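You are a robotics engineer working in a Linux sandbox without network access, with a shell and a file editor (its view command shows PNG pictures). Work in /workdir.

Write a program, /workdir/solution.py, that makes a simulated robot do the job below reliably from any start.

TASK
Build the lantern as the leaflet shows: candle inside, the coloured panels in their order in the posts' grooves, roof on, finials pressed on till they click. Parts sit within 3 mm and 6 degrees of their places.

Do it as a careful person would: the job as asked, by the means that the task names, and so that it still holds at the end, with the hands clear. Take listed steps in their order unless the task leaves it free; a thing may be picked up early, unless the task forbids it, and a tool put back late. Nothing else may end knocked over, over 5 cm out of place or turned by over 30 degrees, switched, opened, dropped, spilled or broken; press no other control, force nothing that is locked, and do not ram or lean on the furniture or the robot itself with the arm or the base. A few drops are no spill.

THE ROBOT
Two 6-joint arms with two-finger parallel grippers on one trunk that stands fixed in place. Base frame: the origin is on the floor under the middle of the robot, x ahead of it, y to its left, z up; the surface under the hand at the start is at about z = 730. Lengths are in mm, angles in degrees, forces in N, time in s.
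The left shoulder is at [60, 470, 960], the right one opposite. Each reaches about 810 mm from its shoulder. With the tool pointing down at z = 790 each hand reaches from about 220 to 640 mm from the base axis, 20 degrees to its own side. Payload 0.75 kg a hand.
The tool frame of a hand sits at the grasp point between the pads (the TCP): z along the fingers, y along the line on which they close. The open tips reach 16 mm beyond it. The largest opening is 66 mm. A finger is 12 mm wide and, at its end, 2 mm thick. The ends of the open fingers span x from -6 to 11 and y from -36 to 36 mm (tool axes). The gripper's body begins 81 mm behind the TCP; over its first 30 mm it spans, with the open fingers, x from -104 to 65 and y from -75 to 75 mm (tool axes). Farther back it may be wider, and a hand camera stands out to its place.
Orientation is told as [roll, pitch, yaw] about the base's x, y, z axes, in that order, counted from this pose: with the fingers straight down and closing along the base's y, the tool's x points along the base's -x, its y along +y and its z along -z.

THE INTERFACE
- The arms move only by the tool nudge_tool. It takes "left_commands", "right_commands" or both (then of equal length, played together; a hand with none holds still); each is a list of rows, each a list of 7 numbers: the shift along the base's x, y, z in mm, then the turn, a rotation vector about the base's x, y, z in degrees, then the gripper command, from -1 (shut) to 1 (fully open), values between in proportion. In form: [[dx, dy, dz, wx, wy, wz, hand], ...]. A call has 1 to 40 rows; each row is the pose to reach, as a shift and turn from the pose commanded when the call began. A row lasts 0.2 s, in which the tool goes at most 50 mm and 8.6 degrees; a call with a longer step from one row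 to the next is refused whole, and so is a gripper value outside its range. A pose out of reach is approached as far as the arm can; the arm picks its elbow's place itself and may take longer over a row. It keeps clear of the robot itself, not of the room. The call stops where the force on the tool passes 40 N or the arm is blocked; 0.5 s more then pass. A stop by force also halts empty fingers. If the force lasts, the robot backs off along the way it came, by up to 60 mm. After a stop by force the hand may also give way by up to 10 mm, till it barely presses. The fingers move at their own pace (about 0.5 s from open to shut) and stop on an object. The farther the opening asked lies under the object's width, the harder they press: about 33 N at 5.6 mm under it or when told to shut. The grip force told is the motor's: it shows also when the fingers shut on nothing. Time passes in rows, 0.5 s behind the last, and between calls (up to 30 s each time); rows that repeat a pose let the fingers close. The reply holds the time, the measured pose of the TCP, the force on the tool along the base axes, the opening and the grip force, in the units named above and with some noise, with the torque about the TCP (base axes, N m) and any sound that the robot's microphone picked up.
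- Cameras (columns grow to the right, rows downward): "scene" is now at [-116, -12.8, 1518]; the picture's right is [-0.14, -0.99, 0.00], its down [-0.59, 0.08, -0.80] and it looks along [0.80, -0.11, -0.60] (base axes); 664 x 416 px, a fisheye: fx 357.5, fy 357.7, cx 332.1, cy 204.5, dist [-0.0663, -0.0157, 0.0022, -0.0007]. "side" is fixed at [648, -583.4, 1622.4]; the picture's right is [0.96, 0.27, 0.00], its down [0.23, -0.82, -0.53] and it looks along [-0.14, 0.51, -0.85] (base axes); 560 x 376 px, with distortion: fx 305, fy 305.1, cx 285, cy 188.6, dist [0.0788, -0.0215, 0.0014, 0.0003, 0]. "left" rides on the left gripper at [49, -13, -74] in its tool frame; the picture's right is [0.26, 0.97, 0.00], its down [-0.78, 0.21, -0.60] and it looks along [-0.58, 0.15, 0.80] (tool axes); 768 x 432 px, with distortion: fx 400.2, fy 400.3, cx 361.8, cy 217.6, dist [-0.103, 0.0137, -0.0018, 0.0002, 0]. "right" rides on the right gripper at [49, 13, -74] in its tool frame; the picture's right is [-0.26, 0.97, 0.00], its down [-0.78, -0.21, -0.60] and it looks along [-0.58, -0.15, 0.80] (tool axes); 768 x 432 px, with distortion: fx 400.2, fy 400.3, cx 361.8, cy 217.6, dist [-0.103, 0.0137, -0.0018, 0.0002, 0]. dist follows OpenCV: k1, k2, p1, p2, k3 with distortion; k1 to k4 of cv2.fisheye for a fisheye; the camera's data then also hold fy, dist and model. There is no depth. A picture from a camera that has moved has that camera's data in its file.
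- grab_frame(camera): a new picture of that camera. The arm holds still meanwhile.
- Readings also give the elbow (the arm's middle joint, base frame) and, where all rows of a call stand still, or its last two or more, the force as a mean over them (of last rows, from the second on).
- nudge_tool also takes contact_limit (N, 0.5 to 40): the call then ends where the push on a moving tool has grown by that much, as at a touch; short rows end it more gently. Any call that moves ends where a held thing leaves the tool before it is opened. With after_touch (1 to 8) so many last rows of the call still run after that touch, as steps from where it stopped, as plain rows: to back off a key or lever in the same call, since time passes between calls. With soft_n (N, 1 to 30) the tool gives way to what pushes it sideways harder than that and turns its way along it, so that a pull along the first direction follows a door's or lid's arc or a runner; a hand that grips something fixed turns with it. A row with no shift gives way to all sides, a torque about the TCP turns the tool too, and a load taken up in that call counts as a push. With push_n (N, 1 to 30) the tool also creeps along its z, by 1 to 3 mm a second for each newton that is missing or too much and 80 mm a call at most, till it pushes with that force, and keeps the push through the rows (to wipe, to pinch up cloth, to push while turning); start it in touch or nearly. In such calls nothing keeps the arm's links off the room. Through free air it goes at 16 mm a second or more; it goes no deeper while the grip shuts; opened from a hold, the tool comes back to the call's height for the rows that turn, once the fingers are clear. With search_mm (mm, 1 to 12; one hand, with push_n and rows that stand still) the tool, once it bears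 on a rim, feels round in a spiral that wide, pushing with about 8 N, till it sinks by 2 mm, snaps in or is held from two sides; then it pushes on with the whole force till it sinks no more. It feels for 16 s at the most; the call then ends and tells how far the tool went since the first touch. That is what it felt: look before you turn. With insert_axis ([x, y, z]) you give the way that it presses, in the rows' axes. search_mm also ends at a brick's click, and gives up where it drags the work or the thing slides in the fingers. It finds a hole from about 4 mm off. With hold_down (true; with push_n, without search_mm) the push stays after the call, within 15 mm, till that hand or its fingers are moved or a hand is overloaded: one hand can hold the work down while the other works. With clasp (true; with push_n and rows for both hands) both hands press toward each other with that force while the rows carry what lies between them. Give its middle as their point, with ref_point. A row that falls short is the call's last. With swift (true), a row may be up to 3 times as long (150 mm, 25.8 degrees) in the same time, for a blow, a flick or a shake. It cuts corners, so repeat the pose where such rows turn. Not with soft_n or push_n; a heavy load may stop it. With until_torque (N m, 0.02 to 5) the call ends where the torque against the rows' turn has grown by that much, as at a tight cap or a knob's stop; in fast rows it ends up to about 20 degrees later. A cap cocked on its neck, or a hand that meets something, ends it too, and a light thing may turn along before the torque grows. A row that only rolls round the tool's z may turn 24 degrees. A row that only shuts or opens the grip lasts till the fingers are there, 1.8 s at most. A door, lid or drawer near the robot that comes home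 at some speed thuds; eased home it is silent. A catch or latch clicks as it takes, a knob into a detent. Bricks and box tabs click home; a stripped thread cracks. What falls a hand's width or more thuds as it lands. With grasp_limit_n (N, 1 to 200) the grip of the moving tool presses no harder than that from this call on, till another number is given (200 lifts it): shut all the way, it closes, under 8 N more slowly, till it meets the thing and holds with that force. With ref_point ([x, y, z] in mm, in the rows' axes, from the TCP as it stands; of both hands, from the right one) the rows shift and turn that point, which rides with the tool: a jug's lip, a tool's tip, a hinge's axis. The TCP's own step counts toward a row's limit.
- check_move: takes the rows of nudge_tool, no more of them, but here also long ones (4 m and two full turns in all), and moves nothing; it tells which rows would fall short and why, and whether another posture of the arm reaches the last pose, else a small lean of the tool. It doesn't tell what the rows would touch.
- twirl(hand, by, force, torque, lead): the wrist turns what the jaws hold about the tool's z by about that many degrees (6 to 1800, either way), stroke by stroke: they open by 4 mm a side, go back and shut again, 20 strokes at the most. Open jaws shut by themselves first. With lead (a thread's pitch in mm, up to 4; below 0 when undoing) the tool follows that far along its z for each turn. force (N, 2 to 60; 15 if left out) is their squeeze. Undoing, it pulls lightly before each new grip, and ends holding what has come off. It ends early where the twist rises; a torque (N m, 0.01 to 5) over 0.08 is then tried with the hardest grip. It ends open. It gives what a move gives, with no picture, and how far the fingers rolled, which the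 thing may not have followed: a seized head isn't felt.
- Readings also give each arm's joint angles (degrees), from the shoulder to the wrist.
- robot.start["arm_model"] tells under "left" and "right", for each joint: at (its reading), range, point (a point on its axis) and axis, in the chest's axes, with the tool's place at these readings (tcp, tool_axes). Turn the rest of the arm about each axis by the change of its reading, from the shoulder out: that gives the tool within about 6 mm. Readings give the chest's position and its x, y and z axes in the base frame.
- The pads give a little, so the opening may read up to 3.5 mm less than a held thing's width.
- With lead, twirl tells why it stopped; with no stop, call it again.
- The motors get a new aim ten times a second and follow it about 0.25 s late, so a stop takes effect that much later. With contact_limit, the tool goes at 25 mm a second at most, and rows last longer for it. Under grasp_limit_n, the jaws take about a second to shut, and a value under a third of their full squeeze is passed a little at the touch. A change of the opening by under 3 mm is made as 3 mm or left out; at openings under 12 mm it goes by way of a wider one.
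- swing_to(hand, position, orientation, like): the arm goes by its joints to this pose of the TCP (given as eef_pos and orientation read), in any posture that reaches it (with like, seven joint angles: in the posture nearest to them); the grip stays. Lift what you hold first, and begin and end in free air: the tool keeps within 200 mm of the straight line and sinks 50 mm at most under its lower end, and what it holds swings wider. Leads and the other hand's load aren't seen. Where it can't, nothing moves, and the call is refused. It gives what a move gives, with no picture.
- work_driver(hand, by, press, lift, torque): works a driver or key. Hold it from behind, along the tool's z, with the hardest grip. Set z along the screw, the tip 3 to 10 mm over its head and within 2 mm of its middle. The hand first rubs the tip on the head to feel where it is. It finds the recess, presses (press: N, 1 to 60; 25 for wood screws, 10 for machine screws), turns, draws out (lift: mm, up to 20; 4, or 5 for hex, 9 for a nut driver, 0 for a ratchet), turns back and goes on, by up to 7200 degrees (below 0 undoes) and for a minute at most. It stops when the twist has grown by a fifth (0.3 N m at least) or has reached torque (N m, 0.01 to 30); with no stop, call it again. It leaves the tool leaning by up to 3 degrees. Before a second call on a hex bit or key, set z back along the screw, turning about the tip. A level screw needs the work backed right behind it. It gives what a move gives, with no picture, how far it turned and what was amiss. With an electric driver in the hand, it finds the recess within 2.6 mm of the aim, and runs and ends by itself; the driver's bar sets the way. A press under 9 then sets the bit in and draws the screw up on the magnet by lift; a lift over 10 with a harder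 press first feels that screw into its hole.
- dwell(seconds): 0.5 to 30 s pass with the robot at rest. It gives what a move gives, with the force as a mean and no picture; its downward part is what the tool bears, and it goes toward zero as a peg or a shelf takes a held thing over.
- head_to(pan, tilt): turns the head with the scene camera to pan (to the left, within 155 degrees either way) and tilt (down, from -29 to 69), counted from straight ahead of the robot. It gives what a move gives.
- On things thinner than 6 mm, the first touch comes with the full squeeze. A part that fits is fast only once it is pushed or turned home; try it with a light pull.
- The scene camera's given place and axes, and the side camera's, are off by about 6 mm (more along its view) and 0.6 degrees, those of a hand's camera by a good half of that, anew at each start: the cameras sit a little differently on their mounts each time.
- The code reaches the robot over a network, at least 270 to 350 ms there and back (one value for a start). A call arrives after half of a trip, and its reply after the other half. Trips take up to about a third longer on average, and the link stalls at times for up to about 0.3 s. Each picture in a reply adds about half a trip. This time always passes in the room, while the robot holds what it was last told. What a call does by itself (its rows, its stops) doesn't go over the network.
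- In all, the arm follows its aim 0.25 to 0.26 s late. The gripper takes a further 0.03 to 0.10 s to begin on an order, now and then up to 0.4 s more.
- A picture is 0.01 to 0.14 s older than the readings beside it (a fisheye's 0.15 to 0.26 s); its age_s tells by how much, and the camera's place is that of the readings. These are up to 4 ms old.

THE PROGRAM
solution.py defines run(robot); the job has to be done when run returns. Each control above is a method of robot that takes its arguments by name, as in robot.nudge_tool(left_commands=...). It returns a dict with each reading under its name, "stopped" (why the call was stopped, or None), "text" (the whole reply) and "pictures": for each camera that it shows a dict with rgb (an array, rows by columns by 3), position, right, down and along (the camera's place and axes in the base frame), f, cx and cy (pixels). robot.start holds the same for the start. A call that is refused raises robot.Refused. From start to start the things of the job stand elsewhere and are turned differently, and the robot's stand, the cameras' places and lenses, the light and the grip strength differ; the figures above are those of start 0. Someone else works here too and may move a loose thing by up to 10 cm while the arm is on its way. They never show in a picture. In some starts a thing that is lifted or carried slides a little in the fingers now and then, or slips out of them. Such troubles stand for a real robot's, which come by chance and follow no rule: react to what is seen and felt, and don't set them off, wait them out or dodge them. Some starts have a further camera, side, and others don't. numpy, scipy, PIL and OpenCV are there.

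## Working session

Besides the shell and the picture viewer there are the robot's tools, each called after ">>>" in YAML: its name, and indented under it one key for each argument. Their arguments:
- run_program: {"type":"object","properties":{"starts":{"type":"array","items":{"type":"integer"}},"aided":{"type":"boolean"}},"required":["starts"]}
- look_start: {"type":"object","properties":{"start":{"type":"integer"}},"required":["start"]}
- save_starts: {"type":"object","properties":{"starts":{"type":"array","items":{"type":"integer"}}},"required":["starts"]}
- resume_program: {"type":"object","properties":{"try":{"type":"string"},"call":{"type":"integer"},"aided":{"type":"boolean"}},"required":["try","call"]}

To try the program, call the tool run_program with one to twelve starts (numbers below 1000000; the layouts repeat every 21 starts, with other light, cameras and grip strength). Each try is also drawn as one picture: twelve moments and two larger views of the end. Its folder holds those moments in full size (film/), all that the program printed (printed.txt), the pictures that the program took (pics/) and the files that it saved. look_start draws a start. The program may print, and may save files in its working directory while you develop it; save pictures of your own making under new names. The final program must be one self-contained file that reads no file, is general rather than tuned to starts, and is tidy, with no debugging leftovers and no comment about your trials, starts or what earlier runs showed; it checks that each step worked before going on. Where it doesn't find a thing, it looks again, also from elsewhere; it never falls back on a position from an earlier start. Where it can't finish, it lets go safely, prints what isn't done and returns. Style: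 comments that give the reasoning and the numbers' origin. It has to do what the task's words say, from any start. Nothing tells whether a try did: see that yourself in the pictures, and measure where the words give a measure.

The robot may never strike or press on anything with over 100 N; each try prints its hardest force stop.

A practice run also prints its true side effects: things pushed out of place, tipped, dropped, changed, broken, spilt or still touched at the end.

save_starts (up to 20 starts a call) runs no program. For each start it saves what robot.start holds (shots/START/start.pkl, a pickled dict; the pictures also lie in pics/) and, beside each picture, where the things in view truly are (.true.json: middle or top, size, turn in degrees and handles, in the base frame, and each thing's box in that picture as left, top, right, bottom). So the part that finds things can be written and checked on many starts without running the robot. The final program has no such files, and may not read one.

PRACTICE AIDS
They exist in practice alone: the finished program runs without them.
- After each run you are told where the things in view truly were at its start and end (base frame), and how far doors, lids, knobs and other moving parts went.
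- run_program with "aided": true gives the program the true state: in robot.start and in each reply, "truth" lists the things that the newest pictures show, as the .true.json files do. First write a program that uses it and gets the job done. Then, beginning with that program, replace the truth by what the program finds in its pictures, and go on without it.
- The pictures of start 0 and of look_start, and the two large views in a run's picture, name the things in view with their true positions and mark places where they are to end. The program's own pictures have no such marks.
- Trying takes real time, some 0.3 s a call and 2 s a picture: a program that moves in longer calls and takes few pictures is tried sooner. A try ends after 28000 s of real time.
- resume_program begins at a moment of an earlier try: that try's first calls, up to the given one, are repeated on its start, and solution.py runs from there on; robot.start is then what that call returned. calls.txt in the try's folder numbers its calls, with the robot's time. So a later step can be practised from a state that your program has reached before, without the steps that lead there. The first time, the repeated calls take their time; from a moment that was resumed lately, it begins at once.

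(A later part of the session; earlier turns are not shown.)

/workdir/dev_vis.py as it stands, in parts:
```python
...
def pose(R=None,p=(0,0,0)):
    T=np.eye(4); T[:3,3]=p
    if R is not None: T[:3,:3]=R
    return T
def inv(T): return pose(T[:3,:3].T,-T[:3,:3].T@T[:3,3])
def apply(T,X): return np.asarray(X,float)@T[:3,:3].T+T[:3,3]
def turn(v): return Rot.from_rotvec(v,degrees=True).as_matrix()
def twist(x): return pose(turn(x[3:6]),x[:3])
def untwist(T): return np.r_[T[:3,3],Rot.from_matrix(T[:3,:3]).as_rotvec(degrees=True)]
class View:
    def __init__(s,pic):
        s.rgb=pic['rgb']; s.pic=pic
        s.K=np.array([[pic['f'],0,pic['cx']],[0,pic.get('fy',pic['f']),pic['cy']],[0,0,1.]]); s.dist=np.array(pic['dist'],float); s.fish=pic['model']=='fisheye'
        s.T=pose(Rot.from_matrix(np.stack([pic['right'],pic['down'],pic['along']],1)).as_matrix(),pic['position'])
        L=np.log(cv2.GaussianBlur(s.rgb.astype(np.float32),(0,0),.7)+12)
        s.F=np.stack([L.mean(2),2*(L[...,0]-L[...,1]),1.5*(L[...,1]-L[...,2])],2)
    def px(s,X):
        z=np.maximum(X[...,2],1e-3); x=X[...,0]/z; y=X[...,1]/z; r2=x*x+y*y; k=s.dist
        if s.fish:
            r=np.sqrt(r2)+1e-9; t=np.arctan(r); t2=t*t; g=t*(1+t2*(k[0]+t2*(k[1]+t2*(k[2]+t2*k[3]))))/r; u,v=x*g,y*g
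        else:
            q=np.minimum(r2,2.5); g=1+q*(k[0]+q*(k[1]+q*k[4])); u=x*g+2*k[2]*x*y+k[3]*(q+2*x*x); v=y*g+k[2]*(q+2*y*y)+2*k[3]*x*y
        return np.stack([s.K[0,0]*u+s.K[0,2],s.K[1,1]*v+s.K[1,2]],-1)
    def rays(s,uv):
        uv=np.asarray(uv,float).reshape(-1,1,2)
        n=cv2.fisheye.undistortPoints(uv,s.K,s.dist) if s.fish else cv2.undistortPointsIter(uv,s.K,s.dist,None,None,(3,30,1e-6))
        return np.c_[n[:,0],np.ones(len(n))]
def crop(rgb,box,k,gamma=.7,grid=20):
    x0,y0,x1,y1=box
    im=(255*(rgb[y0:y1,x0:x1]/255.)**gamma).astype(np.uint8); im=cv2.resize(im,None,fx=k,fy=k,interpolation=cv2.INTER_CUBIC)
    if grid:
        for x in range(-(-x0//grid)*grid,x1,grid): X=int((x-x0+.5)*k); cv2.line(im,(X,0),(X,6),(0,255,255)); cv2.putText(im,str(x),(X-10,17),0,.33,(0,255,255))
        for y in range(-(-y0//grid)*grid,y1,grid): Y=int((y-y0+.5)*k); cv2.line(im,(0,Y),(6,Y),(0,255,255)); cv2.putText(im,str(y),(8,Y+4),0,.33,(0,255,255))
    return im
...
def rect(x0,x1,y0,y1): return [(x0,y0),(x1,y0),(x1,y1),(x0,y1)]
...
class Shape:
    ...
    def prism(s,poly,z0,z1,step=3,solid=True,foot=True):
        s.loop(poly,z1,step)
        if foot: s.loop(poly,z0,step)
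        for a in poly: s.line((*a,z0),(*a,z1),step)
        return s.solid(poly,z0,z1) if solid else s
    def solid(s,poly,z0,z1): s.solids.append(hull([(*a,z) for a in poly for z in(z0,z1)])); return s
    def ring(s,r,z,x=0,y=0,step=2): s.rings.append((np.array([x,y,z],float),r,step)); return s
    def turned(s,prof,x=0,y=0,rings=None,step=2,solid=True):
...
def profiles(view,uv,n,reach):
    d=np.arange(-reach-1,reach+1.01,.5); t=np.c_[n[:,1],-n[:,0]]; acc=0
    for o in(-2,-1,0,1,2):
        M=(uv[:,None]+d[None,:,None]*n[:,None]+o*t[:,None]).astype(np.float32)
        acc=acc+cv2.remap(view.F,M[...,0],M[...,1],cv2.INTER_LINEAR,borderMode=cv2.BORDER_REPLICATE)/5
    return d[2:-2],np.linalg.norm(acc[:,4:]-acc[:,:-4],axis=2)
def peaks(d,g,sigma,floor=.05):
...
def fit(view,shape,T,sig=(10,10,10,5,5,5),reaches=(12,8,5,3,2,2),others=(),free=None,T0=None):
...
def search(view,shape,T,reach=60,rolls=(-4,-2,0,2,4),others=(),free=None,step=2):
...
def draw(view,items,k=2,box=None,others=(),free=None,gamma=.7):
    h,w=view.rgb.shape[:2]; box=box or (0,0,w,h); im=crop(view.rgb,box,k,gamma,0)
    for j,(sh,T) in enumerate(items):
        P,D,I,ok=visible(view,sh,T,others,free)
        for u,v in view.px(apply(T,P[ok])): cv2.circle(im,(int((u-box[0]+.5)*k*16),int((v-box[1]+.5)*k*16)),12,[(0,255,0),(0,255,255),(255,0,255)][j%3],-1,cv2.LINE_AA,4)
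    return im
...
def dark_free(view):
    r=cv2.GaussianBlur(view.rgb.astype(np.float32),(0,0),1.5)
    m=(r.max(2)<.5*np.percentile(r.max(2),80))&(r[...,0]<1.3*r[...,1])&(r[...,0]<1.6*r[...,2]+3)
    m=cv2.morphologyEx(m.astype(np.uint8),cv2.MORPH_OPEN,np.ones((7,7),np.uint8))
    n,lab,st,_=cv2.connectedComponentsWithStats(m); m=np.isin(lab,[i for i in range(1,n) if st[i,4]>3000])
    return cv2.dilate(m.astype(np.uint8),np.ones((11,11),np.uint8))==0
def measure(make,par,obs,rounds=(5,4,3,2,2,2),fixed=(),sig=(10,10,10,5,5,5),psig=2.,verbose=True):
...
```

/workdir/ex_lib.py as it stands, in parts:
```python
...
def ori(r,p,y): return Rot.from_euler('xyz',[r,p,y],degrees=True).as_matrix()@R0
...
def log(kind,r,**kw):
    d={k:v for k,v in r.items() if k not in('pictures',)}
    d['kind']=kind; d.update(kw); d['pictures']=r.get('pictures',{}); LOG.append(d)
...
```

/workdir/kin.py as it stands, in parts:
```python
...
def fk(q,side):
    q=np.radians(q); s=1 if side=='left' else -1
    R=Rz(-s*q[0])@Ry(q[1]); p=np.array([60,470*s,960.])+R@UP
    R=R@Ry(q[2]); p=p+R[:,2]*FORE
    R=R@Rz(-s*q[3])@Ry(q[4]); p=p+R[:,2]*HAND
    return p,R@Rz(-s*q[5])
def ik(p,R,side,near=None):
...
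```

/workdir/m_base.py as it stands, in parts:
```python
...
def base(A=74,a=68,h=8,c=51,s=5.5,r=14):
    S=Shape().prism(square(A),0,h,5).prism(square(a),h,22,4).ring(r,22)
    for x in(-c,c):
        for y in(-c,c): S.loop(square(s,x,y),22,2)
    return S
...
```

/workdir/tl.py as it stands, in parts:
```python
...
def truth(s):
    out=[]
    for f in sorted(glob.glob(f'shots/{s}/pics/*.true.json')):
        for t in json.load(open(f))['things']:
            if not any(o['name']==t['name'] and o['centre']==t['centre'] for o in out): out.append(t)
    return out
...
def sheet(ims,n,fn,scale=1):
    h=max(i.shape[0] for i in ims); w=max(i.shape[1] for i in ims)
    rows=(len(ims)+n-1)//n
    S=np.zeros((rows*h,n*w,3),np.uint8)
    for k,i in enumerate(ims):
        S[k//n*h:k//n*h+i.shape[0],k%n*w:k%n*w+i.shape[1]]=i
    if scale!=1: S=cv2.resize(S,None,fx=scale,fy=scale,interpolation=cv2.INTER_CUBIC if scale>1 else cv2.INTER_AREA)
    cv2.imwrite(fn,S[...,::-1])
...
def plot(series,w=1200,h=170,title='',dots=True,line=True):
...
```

View /workdir/v/a.png

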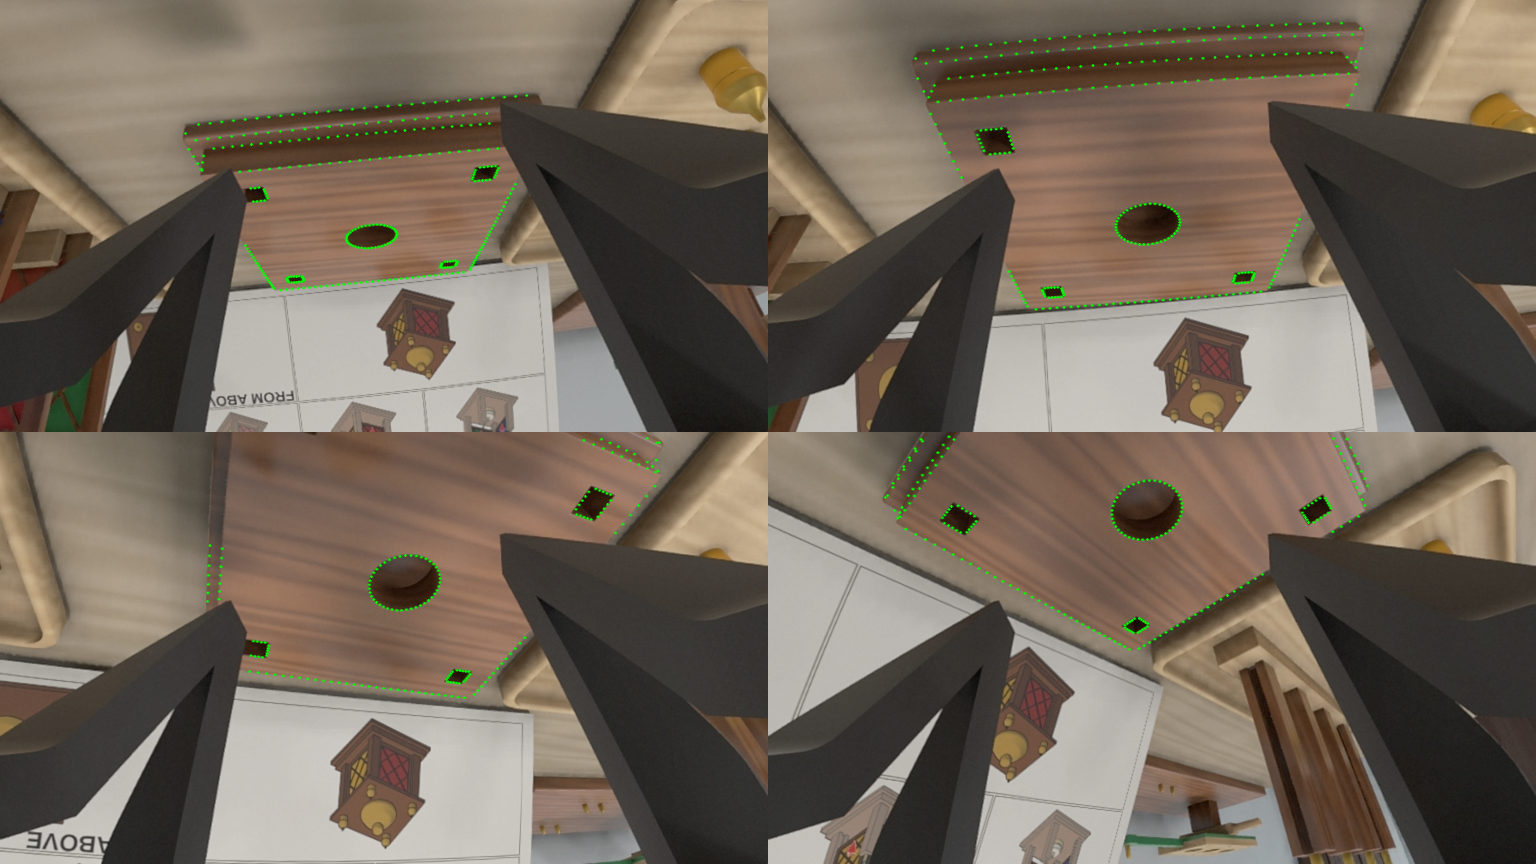

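```bash
cd /workdir; python3 - <<'E'
import re
s=open('dev_vis.py').read()
s=s.replace("""        s.F=np.stack([L.mean(2),2*(L[...,0]-L[...,1]),1.5*(L[...,1]-L[...,2])],2)
""","""        s.F=np.stack([L.mean(2),2*(L[...,0]-L[...,1]),1.5*(L[...,1]-L[...,2])],2)
        s.I=255*(cv2.GaussianBlur(s.rgb.astype(np.float32),(0,0),.5)/255)**GAM[0]
""").replace("class View:","GAM=[1.]\nMIX=np.array([[1/3,1/3,1/3],[2,-2,0],[0,1.5,-1.5]],np.float32)\nclass View:")
s=s.replace("""acc=acc+cv2.remap(view.F,M[...,0],M[...,1],cv2.INTER_LINEAR,borderMode=cv2.BORDER_REPLICATE)/5
    return d[2:-2],np.linalg.norm(acc[:,4:]-acc[:,:-4],axis=2)""","""acc=acc+cv2.remap(view.I,M[...,0],M[...,1],cv2.INTER_LINEAR,borderMode=cv2.BORDER_REPLICATE)/5
    level=acc.mean(1,keepdims=True)*GAM[0]+12
    return d[2:-2],np.linalg.norm(((acc[:,4:]-acc[:,:-4])/level)@MIX.T,axis=2)""")
open('dev_vis.py','w').write(s)
E
cat > m_err.py <<'E'
from tl import *
from dev_vis import *
from m_base import base
import dev_vis
np.set_printoptions(suppress=True,linewidth=200,precision=1)
par={'A': 74.0, 'a': 67.82, 'h': 8.54, 'c': 50.66, 's': 5.3, 'r': 13.9}
sh=base(**par); out=[]
for s in [21,42,20,1,7,14]:
    L=pickle.load(open(f'runs/004_start{s}/log.pkl','rb'))
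    t=[t for t in truth(s%21) if t['name']=='lantern base'][0]
    B=pose(turn([0,0,(t['yaw']+45)%90-45]),(*t['centre'][:2],730))
    print('start',s)
    for l in [l for l in L if l['kind']=='pic'][1:]:
        side=l['side']; v=View(l['pictures'][side]); free=dark_free(v)
        sc,T=search(v,sh,inv(v.T)@B,70,rolls=(-6,-3,0,3,6),free=free); T,q,H=fit(v,sh,T,free=free,reaches=(16,12,8,5,3,2,2),sig=(20,20,20,10,10,10))
        C=B@inv(T); E=C@inv(v.T); tcp=np.array(l[side+'_eef_pos'])
        print(side[0],np.array(l[side+'_joint angles'])[[0,1,3,4,5,6]],'q %.2f'%q,'dtcp',apply(E,tcp)-tcp,'dcam',C[:3,3]-v.T[:3,3],'rot',untwist(E)[3:])
        out.append(dict(s=s,side=side,l=l,C=C,T=T,H=H,q=q,B=B))
pickle.dump(out,open('err.pkl','wb'))
E
python3 m_err.py
```

```text
start 21
r [39.5 44.2 61.8  0.3 73.9 39.4] q 0.93 dtcp [ 0.2 -4.  -1.5] dcam [ 0.8 -6.9 -0.6] rot [0.9 0.8 2.2]
r [40.2 50.1 48.8  0.9 81.4  0.5] q 0.92 dtcp [ 1.4 -1.9 -0.6] dcam [ 3.4 -4.5 -0.2] rot [0.7 0.9 2.2]
r [40.1 33.7 74.4 -0.8 63.7 10. ] q 0.87 dtcp [ 1.  -2.7 -1.9] dcam [ 2.3 -5.1 -1.6] rot [0.4 0.5 1.9]
r [40.1 41.5 70.3 -5.1 54.8 22.3] q 0.93 dtcp [ 2.1 -3.3 -1.2] dcam [ 3.2 -5.2 -0.5] rot [-0.1  0.6  1.8]
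r [ 36.   52.6  44.9   5.4  74.1 -25.1] q 0.83 dtcp [ 2.5 -1.1  0.1] dcam [ 4.9 -3.2 -0. ] rot [0.5 0.5 2.2]
r [ 49.1  44.9  59.  -10.   74.3  70.9] q 0.94 dtcp [ 0.4 -2.6 -1.5] dcam [ 0.9 -3.9 -0.4] rot [-0.4  1.4  1.8]
l [37.2 36.2 60.5  0.2 83.1 37.3] q 0.86 dtcp [-9.8  3.3  5.6] dcam [-9.8  1.6  5.3] rot [-0.7 -0.6  3.2]
l [44.2 44.4 52.4 -0.1 73.7  4.6] q 0.90 dtcp [-6.6  5.3  6. ] dcam [-8.2  4.   5.3] rot [-1.3 -0.1  3. ]
l [48.3 44.5 61.9 -2.3 54.4  9.2] q 0.57 dtcp [1.2 7.9 0.2] dcam [2.1 9.  0.3] rot [-3.7  2.5  2.2]
l [53.3 44.3 59.4 -7.9 60.5 25.7] q 0.61 dtcp [-1.5  8.2  7.3] dcam [0.3 8.4 9.3] rot [-2.7  2.8  2.3]
start 42
r [39.5 44.2 61.9  0.3 73.7 39.2] q 0.93 dtcp [ 3.7 -1.7 -4.6] dcam [ 4.4 -5.  -3.6] rot [1.1 0.9 2.2]
r [40.2 50.1 49.   0.9 81.2  0.6] q 0.94 dtcp [ 1.4  1.3 -3.4] dcam [ 3.8 -1.6 -2.8] rot [0.8 1.2 2.3]
r [40.3 33.9 74.4 -1.1 63.9 10.1] q 0.86 dtcp [ 2.3  0.9 -4.2] dcam [ 3.9 -2.  -3.8] rot [0.6 0.6 2.1]
r [40.3 41.5 70.6 -5.2 54.4 22.3] q 0.92 dtcp [ 4.5 -0.1 -3.5] dcam [ 5.7 -2.4 -2.6] rot [0.1 0.8 1.9]
r [ 36.   52.6  44.9   5.4  74.  -25. ] q 0.85 dtcp [ 1.6  2.8 -1.8] dcam [ 4.3  0.6 -1.7] rot [0.5 0.7 2.3]
r [49.1 44.9 59.5 -9.8 74.1 70.9] q 0.93 dtcp [ 4.2 -2.3 -3.7] dcam [ 4.6 -4.1 -2.5] rot [0.  1.4 2. ]
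l [37.4 37.2 59.2 -0.9 84.3 37.5] q 0.85 dtcp [-6.4 -0.1  1.6] dcam [-6.  -1.1  1.6] rot [-1.4 -0.4  3.5]
l [44.8 44.7 52.3 -1.8 74.   5.6] q 0.91 dtcp [-6.7 -0.3  2.2] dcam [-7.9 -1.3  1.7] rot [-1.8  0.3  3.3]
l [48.7 44.6 61.5 -4.5 54.6 10.8] q 0.68 dtcp [-1.8  1.5 -0.2] dcam [-1.4  1.9 -0. ] rot [-3.5  2.1  2.6]
l [53.7 44.6 58.6 -9.7 61.6 26.7] q 0.66 dtcp [-2.7  1.6  4. ] dcam [-1.3  1.5  5.6] rot [-3.   2.4  2.7]
start 20
r [39.6 44.3 61.9  0.2 73.7 39.6] q 0.83 dtcp [2.8 4.3 3.6] dcam [-2.7  5.  -0.6] rot [-4.2 -3.5  5. ]
r [40.2 50.5 48.2  0.9 81.9  0.5] q 0.92 dtcp [0.8 4.8 3.3] dcam [-2.1  6.6  2. ] rot [-4.2 -3.4  4.3]
r [40.2 34.1 74.  -1.  64.3 10.1] q 0.91 dtcp [0.4 5.  4.6] dcam [-1.6  4.3  2.6] rot [-4.2 -3.3  5.3]
r [40.2 41.9 69.4 -5.3 55.3 22.4] q 0.88 dtcp [-0.2  7.9  5.3] dcam [-2.4  5.9  2.2] rot [-4.5 -3.4  5.5]
r [ 36.1  53.3  43.7   5.3  74.7 -24.8] q 0.97 dtcp [-1.5  5.1  2.6] dcam [-1.9  7.3  3.9] rot [-4.6 -3.3  4.2]
r [49.  45.3 58.6 -9.7 74.6 70.8] q 0.87 dtcp [3.5 7.  7.6] dcam [-3.5  6.6  1.5] rot [-4.  -3.9  4.8]
l [36.8 35.7 61.1  0.7 83.2 36.5] q 0.84 dtcp [-9.5 -1.4  9.1] dcam [-7.2 -0.2 10.6] rot [-4.   0.9  5.2]
l [44.1 44.1 53.   0.1 73.9  4.2] q 0.89 dtcp [-8.4  1.9  8.5] dcam [-8.6  2.4  8.1] rot [-4.4  2.   5. ]
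l [48.2 43.9 62.8 -2.2 54.   8.9] q 0.83 dtcp [-7.3  3.2  8.1] dcam [-8.4  1.8  7.8] rot [-4.7  2.6  5.4]
l [53.3 43.8 60.5 -7.8 60.2 25.6] q 0.84 dtcp [-9.6  1.8  7.1] dcam [-8.9  0.8  8.3] rot [-4.7  2.7  5.1]
start 1
r [39.6 44.5 61.3  0.5 74.1 39.4] q 0.96 dtcp [ 0.3 -3.2 -2.3] dcam [ 2.3 -1.7 -1.4] rot [-0.3  1.3 -1.4]
r [40.3 50.2 48.6  0.8 81.5  0.6] q 0.99 dtcp [-0.2 -3.  -2.3] dcam [ 1.  -1.8 -1.2] rot [-0.2  1.3 -1.2]
r [40.2 34.1 74.2 -0.8 63.9 10.1] q 0.89 dtcp [ 0.2 -3.4 -3. ] dcam [ 1.2 -2.  -1.7] rot [ 0.   1.3 -1.4]
r [40.2 41.9 69.5 -5.2 55.3 22.2] q 0.99 dtcp [ 1.6 -3.7 -3.6] dcam [ 2.7 -2.  -2.1] rot [ 0.   1.3 -1.5]
r [ 36.   52.9  44.3   5.1  74.4 -25. ] q 0.74 dtcp [-0.4 -3.6 -7.3] dcam [-1.  -4.4 -8.3] rot [ 1.1 -0.1 -0.6]
r [48.9 45.4 58.8 -9.9 74.5 70.8] q 0.89 dtcp [ 1.1 -4.  -3.9] dcam [ 3.1 -1.9 -3.5] rot [-0.6  0.9 -1.5]
l [37.2 36.3 60.5  0.4 82.9 37.2] q 0.97 dtcp [  -2.3 -172.6  160.7] dcam [  -1.9 -215.7  137.8] rot [38.4  0.8 -0.9]
l [44.1 43.9 53.1  0.1 73.6  4.6] q 0.78 dtcp [-4.8 -2.6  1.6] dcam [-8.4 -3.6 -1.1] rot [-0.3 -2.6  1.3]
l [48.1 43.9 62.  -1.9 54.7  8.6] q 0.82 dtcp [-5.1 -3.4  2.3] dcam [-7.5 -3.4 -0.6] rot [-0.8 -2.2  0.8]
l [53.3 43.7 59.7 -8.  60.6 25.7] q 0.83 dtcp [-6.6 -4.5  2.2] dcam [-8.8 -4.1 -0.7] rot [-1.2 -2.1  0.6]
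start 7
r [39.4 44.2 61.7  0.4 73.7 39.1] q 0.95 dtcp [-1.7 -6.   1.1] dcam [-1.8 -6.7  1.2] rot [-0.1  0.1  1. ]
r [40.2 49.8 49.3  1.  81.   0.4] q 0.90 dtcp [-0.2 -6.1  1.6] dcam [ 0.7 -7.2  1.8] rot [0.3 0.4 1.1]
r [40.  34.1 73.9 -0.5 64.2  9.5] q 0.96 dtcp [-1.  -6.9  0.9] dcam [-0.4 -8.2  1. ] rot [0.2 0.2 1.1]
r [40.  41.5 70.  -5.2 55.1 22.1] q 0.97 dtcp [-0.6 -6.   0.4] dcam [-0.3 -7.1  0.5] rot [-0.1  0.1  1.1]
r [ 36.   53.4  43.2   5.4  75.3 -24.9] q 0.99 dtcp [ 1.3 -5.1  1.5] dcam [ 2.9 -6.4  1.6] rot [0.4 0.6 1.3]
r [48.9 45.1 59.  -9.7 74.5 70.8] q 0.90 dtcp [-2.7 -5.6  0.9] dcam [-3.3 -5.9  0.6] rot [-0.5  0.1  1. ]
l [37.1 36.2 61.   0.2 82.6 37.1] q 0.72 dtcp [ 2.4 15.1  3.7] dcam [ 0.7 10.6  1.5] rot [ 1.1 -2.2  3.5]
l [44.2 44.4 52.7  0.1 73.6  4.5] q 0.89 dtcp [ 1.4 14.2  3.7] dcam [ 4.1 12.7  6.4] rot [ 1.4  2.2 -0.2]
l [48.  44.7 62.  -2.  54.4  8.7] q 0.90 dtcp [ 1.1 14.7  1.4] dcam [ 2.7 12.7  4.4] rot [1.9 1.8 0.2]
l [53.2 44.1 59.4 -7.8 60.8 25.4] q 0.89 dtcp [ 0.2 14.8  1.5] dcam [ 1.7 12.3  4.1] rot [2.  1.7 0.4]
start 14
r [39.6 44.2 61.8  0.1 73.8 39.6] q 0.98 dtcp [-3.8 -1.4  0.9] dcam [-2.  -3.   2.3] rot [1.  1.5 0.4]
r [40.2 50.1 49.   0.9 81.   0.6] q 0.95 dtcp [-2.  -2.8  1.3] dcam [ 0.1 -4.9  1.9] rot [1.3 1.5 0.7]
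r [40.2 34.2 73.9 -0.9 64.  10. ] q 0.91 dtcp [-1.9 -2.3  0.9] dcam [-0.2 -3.7  1.9] rot [0.9 1.4 0.3]
r [40.2 41.8 70.  -5.7 54.2 22.8] q 0.94 dtcp [-1.5 -2.6 -0.2] dcam [-0.1 -3.6  1.2] rot [0.7 1.3 0.2]
r [ 36.1  52.7  44.8   5.3  73.9 -24.8] q 0.91 dtcp [-0.5 -1.9  1.3] dcam [ 1.2 -3.3  1.3] rot [0.9 1.2 0.5]
r [ 49.1  45.5  58.8 -10.1  74.3  71.1] q 0.92 dtcp [-4.2 -0.5  1.1] dcam [-2.2 -1.2  3. ] rot [0.5 1.8 0.1]
l [37.1 36.2 60.5  0.5 83.1 37. ] q 0.84 dtcp [-1.  -7.4  3.6] dcam [-4.7 -9.2  0.8] rot [ 2.2 -2.7 -1.2]
l [44.1 44.3 52.3  0.  74.1  4.4] q 0.87 dtcp [-6.2 -5.8  5.6] dcam [-8.4 -6.8  4.2] rot [ 1.9 -2.6 -1.3]
l [48.2 44.4 61.9 -2.  54.6  8.8] q 0.87 dtcp [-8.8 -7.1  5. ] dcam [-9.9 -6.5  3.3] rot [ 1.6 -2.6 -1.9]
l [53.3 43.9 60.  -8.  60.1 25.5] q 0.86 dtcp [-8.1 -8.2  6.4] dcam [-9.8 -7.3  3.9] rot [ 1.3 -2.7 -1.8]
```

```bash
cd /workdir
python3 - <<'E'
from tl import *
from dev_vis import *
L=pickle.load(open(f'runs/005_start21/log.pkl','rb'))
P=[list(l['pictures'].values())[0]['rgb'][::-1,::-1] for l in L if l['kind']=='pic']
c=lambda k,x,y,w=100,h=100,z=4:crop(P[k],(x,y,x+w,y+h),z*100/w,grid=0)
sheet([c(20,20,170),c(20,180,190),c(20,340,195),c(22,440,260),c(21,150,260),c(21,310,250),c(14,450,240),c(16,450,220),c(17,270,250,140,140),c(13,390,190,130,130),c(34,280,125,170,170),c(23,340,300)],4,'v/a.png')
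E
```

```text
(no output)
```

View /workdir/v/a.png

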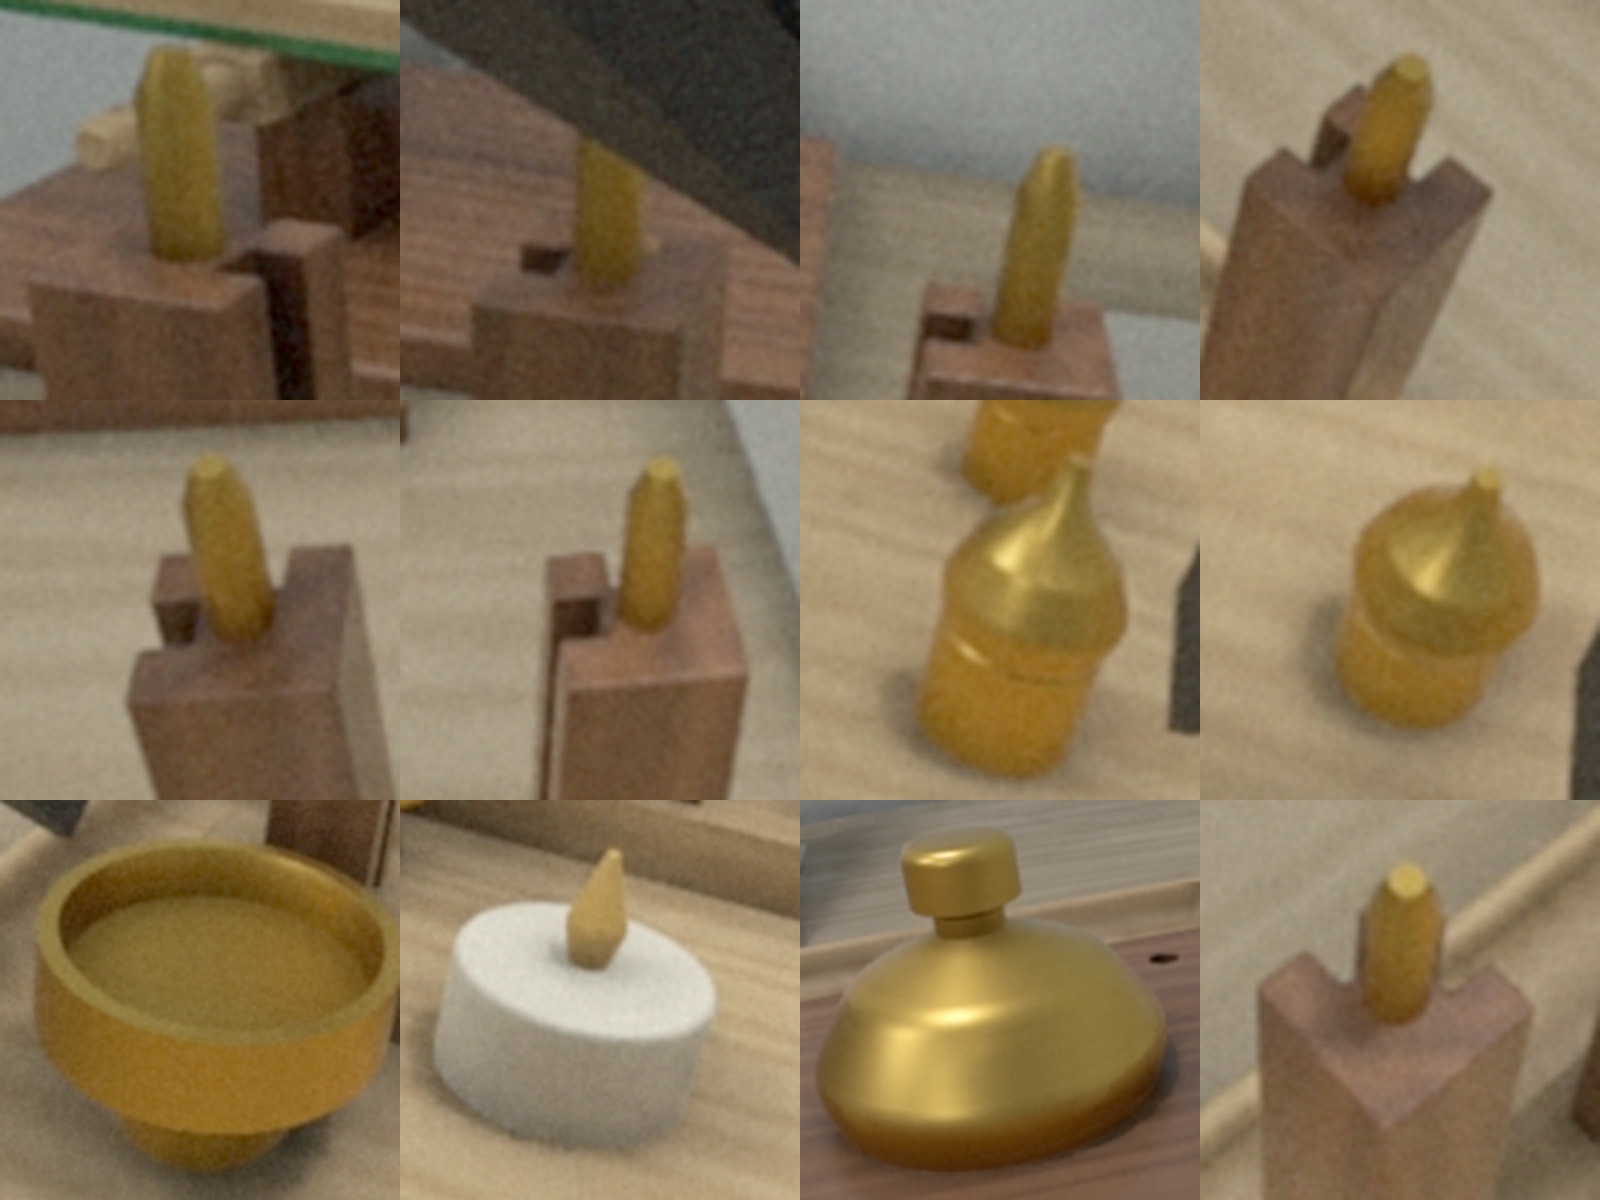

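```bash
cd /workdir; cat > m_parts.py <<'E'
from tl import *
from dev_vis import *
np.set_printoptions(suppress=True,linewidth=200,precision=1)
def add_post(S,x,y,yaw,z0,z1,h,gw,gd,pr,pt,pl,ptop):
    R=turn([0,0,yaw])[:2,:2]; f=lambda poly:[tuple(R@p+[x,y]) for p in poly]; g=gw; d=h-gd
    S.prism(f([(-h,-h),(h,-h),(h,-g),(d,-g),(d,g),(h,g),(h,h),(g,h),(g,d),(-g,d),(-g,h),(-h,h)]),z0,z1,3,solid=False)
    for r in(rect(-h,d,-h,d),rect(-h,h,-h,-g),rect(-h,-g,-h,h),rect(g,h,g,h)): S.solid(f(r),z0,z1)
    S.turned([(pr,z1),(pr,ptop-pl),(pt,ptop)],x,y,rings=(0,2),step=1.5)
def left(z0=751,z1=865,h=9,gw=3.2,gd=5,pr=3,pt=1.5,pl=5,ptop=886,
         fr=7.5,fh=11,fn=7,fb=9,fbz=17,fr2=6.5,fz2=21.5,fr3=2.2,fz3=26,ft=1,ftop=31,
         cr=19,ch=17,k0=2.8,k1=4.2,k1z=23,k2=.8,ctop=36,
         hr=24,hi=21,hz=17,htop=31,hf=13,hfl=22,hx=550,hy=255,px=593):
    S=Shape()
    for y,yaw in((253,-90),(193,0),(133,0),(73,-90)): add_post(S,px,y,yaw,z0,z1,h,gw,gd,pr,pt,pl,ptop)
    for x in(473,525):
        for y in(123,68): S.turned([(r,z+736) for r,z in[(fr,0),(fr,fh),(fn,fh+.5),(fb,fbz),(fr2,fz2),(fr3,fz3),(ft,ftop)]],x,y,rings=(0,3,6),step=1.5)
    S.turned([(cr,736),(cr,736+ch)],498,193).turned([(k0,736+ch),(k1,736+k1z),(k2,736+ctop)],498,193,rings=(0,))
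    S.turned([(hf,736),(hf,736+hz)],hx,hy,rings=(0,)).turned([(hr,736+hz),(hr,736+htop)],hx,hy).ring(hi,736+htop,hx,hy)
    return S
if __name__=='__main__':
    import inspect
    par={k:v.default for k,v in inspect.signature(left).parameters.items()}
    L=pickle.load(open(f'runs/005_start21/log.pkl','rb'))
    P=[list(l['pictures'].values())[0] for l in L if l['kind']=='pic']
    obs=[]; sh=left(**par); O=pose(None,(550,160,780))
    for k in range(12,26):
        v=View(P[k]); free=dark_free(v); E=O@twist([7,-3,-6,1,0,-3])@inv(O); sc,T=search(v,sh,inv(v.T)@E,40,free=free)
        sh0=sh; T,q,H=fit(v,sh,T,free=free,sig=(200,200,200,5,5,5)); print(k,round(sc,2),round(q,2),untwist(inv(O)@v.T@T@O))
        if q>.5: obs.append([v,T,free])
    par=measure(left,par,obs,fixed=['hfl','px'],sig=(200,200,200,5,5,5),rounds=(5,4,3,3,2,2,2))
    pickle.dump((par,[(o[0].pic,o[1]) for o in obs]),open('left.pkl','wb'))
    sheet([draw(o[0],[(left(**par),o[1])],1.6,box=(150,0,650,432),free=o[2])[::-1,::-1] for o in (obs[2],obs[5])],2,'v/a.png')
E
time python3 m_parts.py
```

```text
12 0.45 0.7 [ 0.  -7.9 -5.   1.6  0.1 -3.5]
13 0.46 0.72 [ 4.4 -8.5 -1.2  1.7 -0.6 -3.7]
14 0.42 0.86 [11.2 -8.3  2.1  2.  -0.7 -3.3]
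15 0.4 0.73 [-0.  -7.  -3.2 -0.4  0.3 -3.6]
16 0.45 0.83 [ 9.4 -6.7 -2.2  0.7 -1.3 -3.5]
17 0.42 0.67 [ 2.9 -2.3 -3.6  2.  -0.2 -3.8]
18 0.48 0.76 [ 2.8  0.2 -3.7  2.   0.1 -3.7]
19 0.51 0.75 [ 4.8  3.  -3.8  2.2  0.4 -3.3]
20 0.46 0.57 [ 7.4  1.1 -5.2  2.2 -0.2 -2.9]
21 0.5 0.55 [ 6.6  1.4 -7.2  1.7  0.  -2.9]
22 0.56 0.78 [ 6.2  3.7 -2.8  1.2 -0.1 -2.3]
23 0.42 0.83 [-4.1  1.2 -6.   1.3  0.3 -3.4]
24 0.34 0.73 [-9.3 -0.4 -6.1  1.1 -0.  -3.4]
25 0.3 0.4 [-12.   -4.7  -8.6   0.1   1.5  -5.3]
{'z0': 751.95, 'z1': 866.54, 'h': 8.81, 'gw': 2.81, 'gd': 4.48, 'pr': 2.82, 'pt': 1.38, 'pl': 3.87, 'ptop': 885.6, 'fr': 7.74, 'fh': 10.11, 'fn': 7.97, 'fb': 8.79, 'fbz': 16.06, 'fr2': 6.97, 'fz2': 20.29, 'fr3': 2.34, 'fz3': 25.4, 'ft': 1.02, 'ftop': 30.61, 'cr': 18.8, 'ch': 18.01, 'k0': 2.43, 'k1': 4.46, 'k1z': 24.41, 'k2': 0.68, 'ctop': 35.96, 'hr': 23.99, 'hi': 21.34, 'hz': 17.65, 'htop': 30.64, 'hf': 11.73, 'hfl': 22.0, 'hx': 550.29, 'hy': 255.12, 'px': 593.0} med res 0.23
real	0m33.039s
user	0m31.293s
sys	0m0.627s
```

View /workdir/v/a.png

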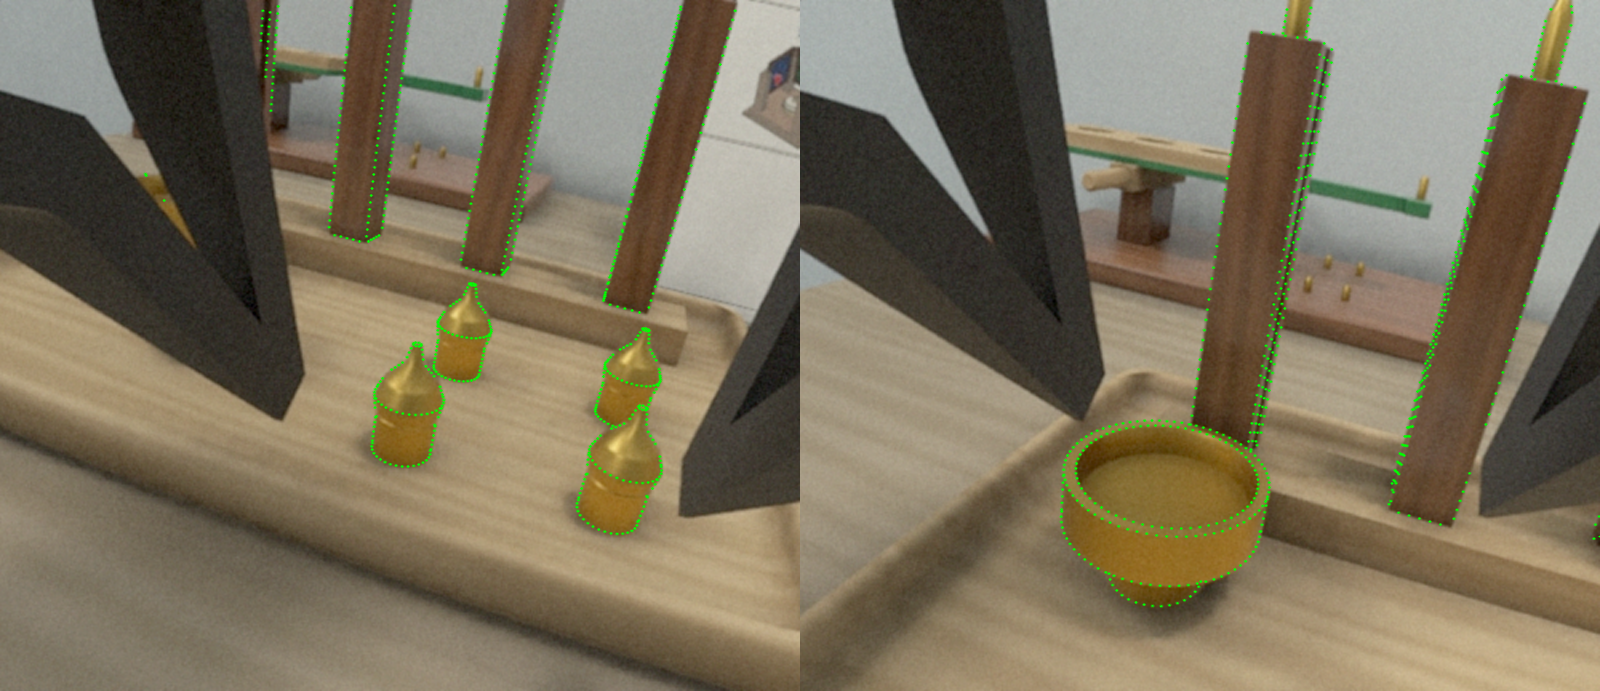

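```bash
cd /workdir
cat > m_err2.py <<'E'
from tl import *
from dev_vis import *
from kin import *
from scipy.optimize import least_squares
np.set_printoptions(suppress=True,linewidth=200,precision=2)
par,O=pickle.load(open('left.pkl','rb'))
L=pickle.load(open(f'runs/005_start21/log.pkl','rb'))
P=[l for l in L if l['kind']=='pic']
D=[]
for pic,T in O:
    l=[l for l in P if np.allclose(list(l['pictures'].values())[0]['position'],pic['position'])][0]
    D.append((l,View(pic).T,inv(T)))
side='left'
def model(x,use,l,C):
    p=np.array(l[side+'_eef_pos']); R=ori(*l[side+'_orientation']); Tr=pose(R,p); M=inv(Tr)@C; q=ik(p,R,side)
    dq=x[0:6]*use[0]
    if use[4]:
        h=1e-3; dq=dq+x[18:24]*np.array([(fk(q+h*np.eye(6)[j],side)[0]-fk(q,side)[0])[2]/h/10 for j in range(6)])
    p2,R2=fk(q+dq,side)
    return pose(turn(x[6:9]*use[1])@R2,p2+x[9:12]*use[2])@M@twist(x[12:18]*use[3])
for use in ([0,1,1,1,0],[1,0,0,1,0],[1,1,0,1,0],[1,1,1,1,0],[1,1,1,1,1]):
    def res(x): return np.array([untwist(inv(model(x,use,l,C)@twist([0,0,120,0,0,0]))@Ct@twist([0,0,120,0,0,0])) for l,C,Ct in D])
    f=lambda x:np.r_[(res(x)*[1,1,1,3,3,3]).ravel()*2,x/np.r_[[3]*6,[4]*3,[8]*3,3,3,3,.4,.4,.4,[1]*6]]
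    r=least_squares(f,np.zeros(24)); print(use,'rms',res(r.x).std(0)); print('   ',r.x[:6],r.x[6:9],r.x[9:12],r.x[12:18],r.x[18:])
print(res(r.x))
E
python3 m_err2.py
```

```text
[0, 1, 1, 1, 0] rms [0.68 2.08 1.18 0.16 0.25 0.14]
    [0. 0. 0. 0. 0. 0.] [-1.37 -0.09  1.36] [-1.82 -1.83  0.67] [ 1.52 -0.02 -4.84 -0.13  1.54 -1.18] [0. 0. 0. 0. 0. 0.]
[1, 0, 0, 1, 0] rms [0.6  1.81 1.26 0.1  0.13 0.09]
    [-0.08 -0.74  0.53  0.88 -0.51  2.83] [-0. -0.  0.] [-0. -0. -0.] [ 2.67 -3.33 -3.49 -0.3   0.5   0.27] [0. 0. 0. 0. 0. 0.]
[1, 1, 0, 1, 0] rms [0.59 1.7  1.27 0.13 0.14 0.1 ]
    [-0.02 -0.94  0.67  0.71 -0.62  2.2 ] [-0.07  0.41  0.8 ] [-0. -0. -0.] [ 3.25 -4.34 -2.7  -0.43  0.35  0.15] [0. 0. 0. 0. 0. 0.]
[1, 1, 1, 1, 0] rms [0.43 1.39 0.91 0.17 0.09 0.09]
    [-0.28 -0.4  -0.46  1.14 -0.7   2.21] [0.71 0.84 0.36] [-6.59  1.59 -3.6 ] [ 3.32 -1.6  -2.62 -0.55  0.26  0.06] [0. 0. 0. 0. 0. 0.]
[1, 1, 1, 1, 1] rms [0.36 1.11 0.96 0.11 0.05 0.11]
    [-0.36  0.81 -0.37  1.02 -0.33  2.32] [0.34 0.36 0.16] [-6.95  0.43 -2.51] [ 3.25  0.51 -4.46 -0.38  0.25  0.05] [ 0.    0.6   1.06 -0.48 -0.49  0.  ]
[[-0.49  0.09 -0.52 -0.15 -0.09 -0.14]
 [-0.03  0.4   0.32 -0.19 -0.05 -0.15]
 [ 0.23 -0.08  0.35 -0.13 -0.03 -0.09]
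 [-0.62  0.63 -1.12 -0.03 -0.05 -0.02]
 [ 0.24 -0.18 -0.03 -0.05  0.05  0.05]
 [ 0.22 -0.97  0.21  0.08  0.02 -0.06]
 [ 0.59 -1.31  0.59  0.1   0.09  0.01]
 [ 0.01  1.4  -0.75  0.08  0.04  0.09]
 [ 0.33  0.8  -0.46  0.17 -0.03  0.12]
 [-0.3   2.55 -2.23  0.06  0.03  0.1 ]
 [-0.52 -1.02  1.04  0.08  0.05  0.23]
 [ 0.19 -1.35  1.3  -0.01 -0.01 -0.06]
 [ 0.22 -0.95  1.18 -0.06 -0.   -0.08]]
```

```bash
cd /workdir; cat >> kin.py <<'E'
def jacobian(q,side):
    p,R=fk(q,side); J=np.zeros((6,6))
    for j in range(6):
        p2,R2=fk(q+1e-3*np.eye(6)[j],side); J[:3,j]=(p2-p)/1e-3; J[3:,j]=Rot.from_matrix(R2@R.T).as_rotvec(degrees=True)/1e-3
    return J
def torque(l,side):
    q=ik(np.array(l[side+'_eef_pos']),ori(*l[side+'_orientation']),side); J=jacobian(q,side)
    return q,J[:3].T@l[side+'_contact_force']*1e-3*180/np.pi+J[3:].T@l[side+'_wrist_torque']
E
sed -i 's/^if __name__==.__main__.:/if False:/' kin.py
python3 - <<'E'
from tl import *
from kin import *
np.set_printoptions(suppress=True,linewidth=200,precision=2)
S=[[] for j in range(6)]
for s in [21,42,20,1,7,14]:
    L=[l for l in pickle.load(open(f'runs/004_start{s}/log.pkl','rb')) if l['kind'] in('go','dwell') and l['side']=='right'][1:66]
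    E=[];T=[]
    for l in L:
        q,t=torque(l,'right'); E.append(ik(l['p'],l['R'],'right')-q); T.append(t)
    E=np.array(E);T=np.array(T); o=[]
    for j in range(6):
        S[j].append((E[:,j],T[:,j])); k=np.polyfit(E[:,j],T[:,j],1); o.append(f'{k[0]:.2f},{k[1]:.2f},{np.std(T[:,j]-np.polyval(k,E[:,j])):.2f}')
    print(s,' | '.join(o))
sheet([plot(S[j],w=400,h=260,title=f'j{j}',line=False) for j in range(6)],3,'v/a.png')
E
```

```text
21 -0.95,0.16,0.23 | 0.08,0.14,0.81 | -4.07,-3.24,0.64 | 0.32,0.09,0.12 | 2.64,-0.66,0.84 | -0.05,0.00,0.03
42 -0.66,0.08,0.24 | 0.02,0.24,0.84 | -4.48,-4.08,0.67 | -0.12,-0.05,0.11 | 2.94,-1.52,0.84 | -0.10,0.04,0.02
20 -0.65,0.09,0.20 | -0.07,0.20,0.72 | -3.69,-2.22,0.68 | 0.60,0.06,0.10 | 1.55,-0.51,0.87 | -0.05,0.00,0.02
1 -0.77,0.12,0.18 | -0.13,0.19,0.71 | -4.20,-2.64,0.50 | 0.04,-0.01,0.10 | 3.21,-0.87,0.65 | -0.08,0.02,0.02
7 -0.54,0.12,0.23 | 0.04,0.23,0.81 | -4.28,-3.06,0.59 | -0.30,-0.12,0.11 | 2.85,-0.84,0.73 | -0.07,0.03,0.02
14 -0.82,0.00,0.21 | -0.08,0.18,0.82 | -4.41,-2.56,0.52 | 0.33,-0.02,0.11 | 3.03,-0.98,0.88 | -0.04,-0.01,0.02
```

View /workdir/v/a.png

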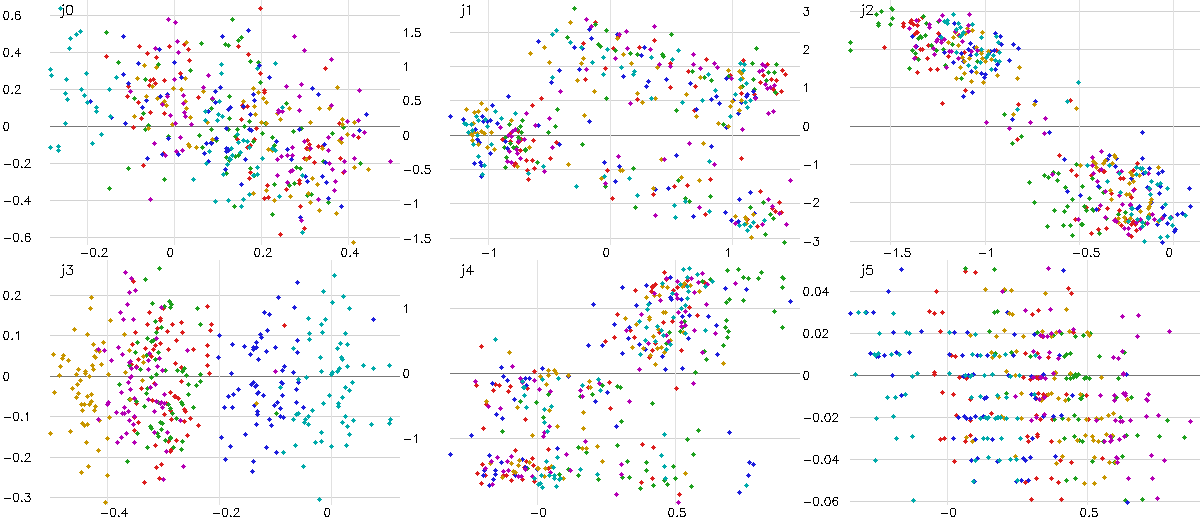

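```bash
cd /workdir; python3 - <<'E'
from tl import *
from kin import *
np.set_printoptions(suppress=True,linewidth=200,precision=2)
for s in [21,42,20]:
    L=[l for l in pickle.load(open(f'runs/004_start{s}/log.pkl','rb')) if l['kind'] in('go','dwell') and l['side']=='right'][1:66]
    E=[];F=[]
    for l in L:
        q,t=torque(l,'right'); E.append(ik(l['p'],l['R'],'right')-q); F.append(l['right_contact_force']+l['right_wrist_torque'])
    E=np.array(E);F=np.array(F); A=np.c_[E[:,[0,1,2,4]],np.ones(len(E))]
    k=np.linalg.lstsq(A,F,rcond=None)[0]; print(s,'res',(F-A@k).std(0)); print(k)
J=jacobian(q,'right'); J[:3]*=1e-3*180/np.pi
print('-J^-T rows'); print(-np.linalg.inv(J.T).T[[0,1,2,4]])
print('-pinv'); print(-np.linalg.pinv(J[:3].T).T[[0,1,2,4]])
E
```

```text
21 res [1.03 0.86 0.6  0.04 0.04 0.03]
[[ 0.86 -2.35 -0.61  0.01 -0.01  0.06]
 [-2.48 -1.84  1.67 -0.    0.01  0.  ]
 [ 6.85  5.59  3.26 -0.1   0.08  0.01]
 [-0.22 -0.   -1.    0.24 -0.38 -0.  ]
 [ 6.56  5.73  1.66 -0.12  0.11  0.01]]
42 res [1.45 1.13 0.71 0.06 0.08 0.02]
[[ 2.49 -0.57 -0.01 -0.1   0.06  0.12]
 [-2.07 -1.48  2.03 -0.01  0.01  0.  ]
 [ 8.06  7.07  4.07 -0.13  0.1   0.01]
 [-0.27  1.01 -0.2   0.15 -0.34  0.01]
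 [ 8.09  6.72  2.53 -0.17  0.22 -0.  ]]
20 res [1.   0.76 0.73 0.05 0.06 0.02]
[[ 2.76 -0.19  0.29 -0.08  0.07  0.11]
 [-2.48 -2.02  1.86  0.    0.01  0.  ]
 [ 6.25  5.99  3.55 -0.12  0.15 -0.01]
 [ 0.4   1.6   0.14  0.13 -0.19 -0.02]
 [ 3.8   3.62  1.31 -0.1   0.11 -0.01]]
-J^-T rows
[[ 1.43 -1.81 -0.    0.36  0.29 -0.01]
 [-2.34 -1.85  1.4   0.37 -0.47 -0.  ]
 [ 3.73  2.95  1.45 -0.59  0.74  0.  ]
 [-1.39 -1.09 -2.85  0.83 -1.06 -0.  ]]
-pinv
[[ 1.22 -1.55  0.  ]
 [-1.   -0.8   2.26]
 [ 1.63  1.29  0.1 ]
 [ 1.59  1.26 -0.94]]
```

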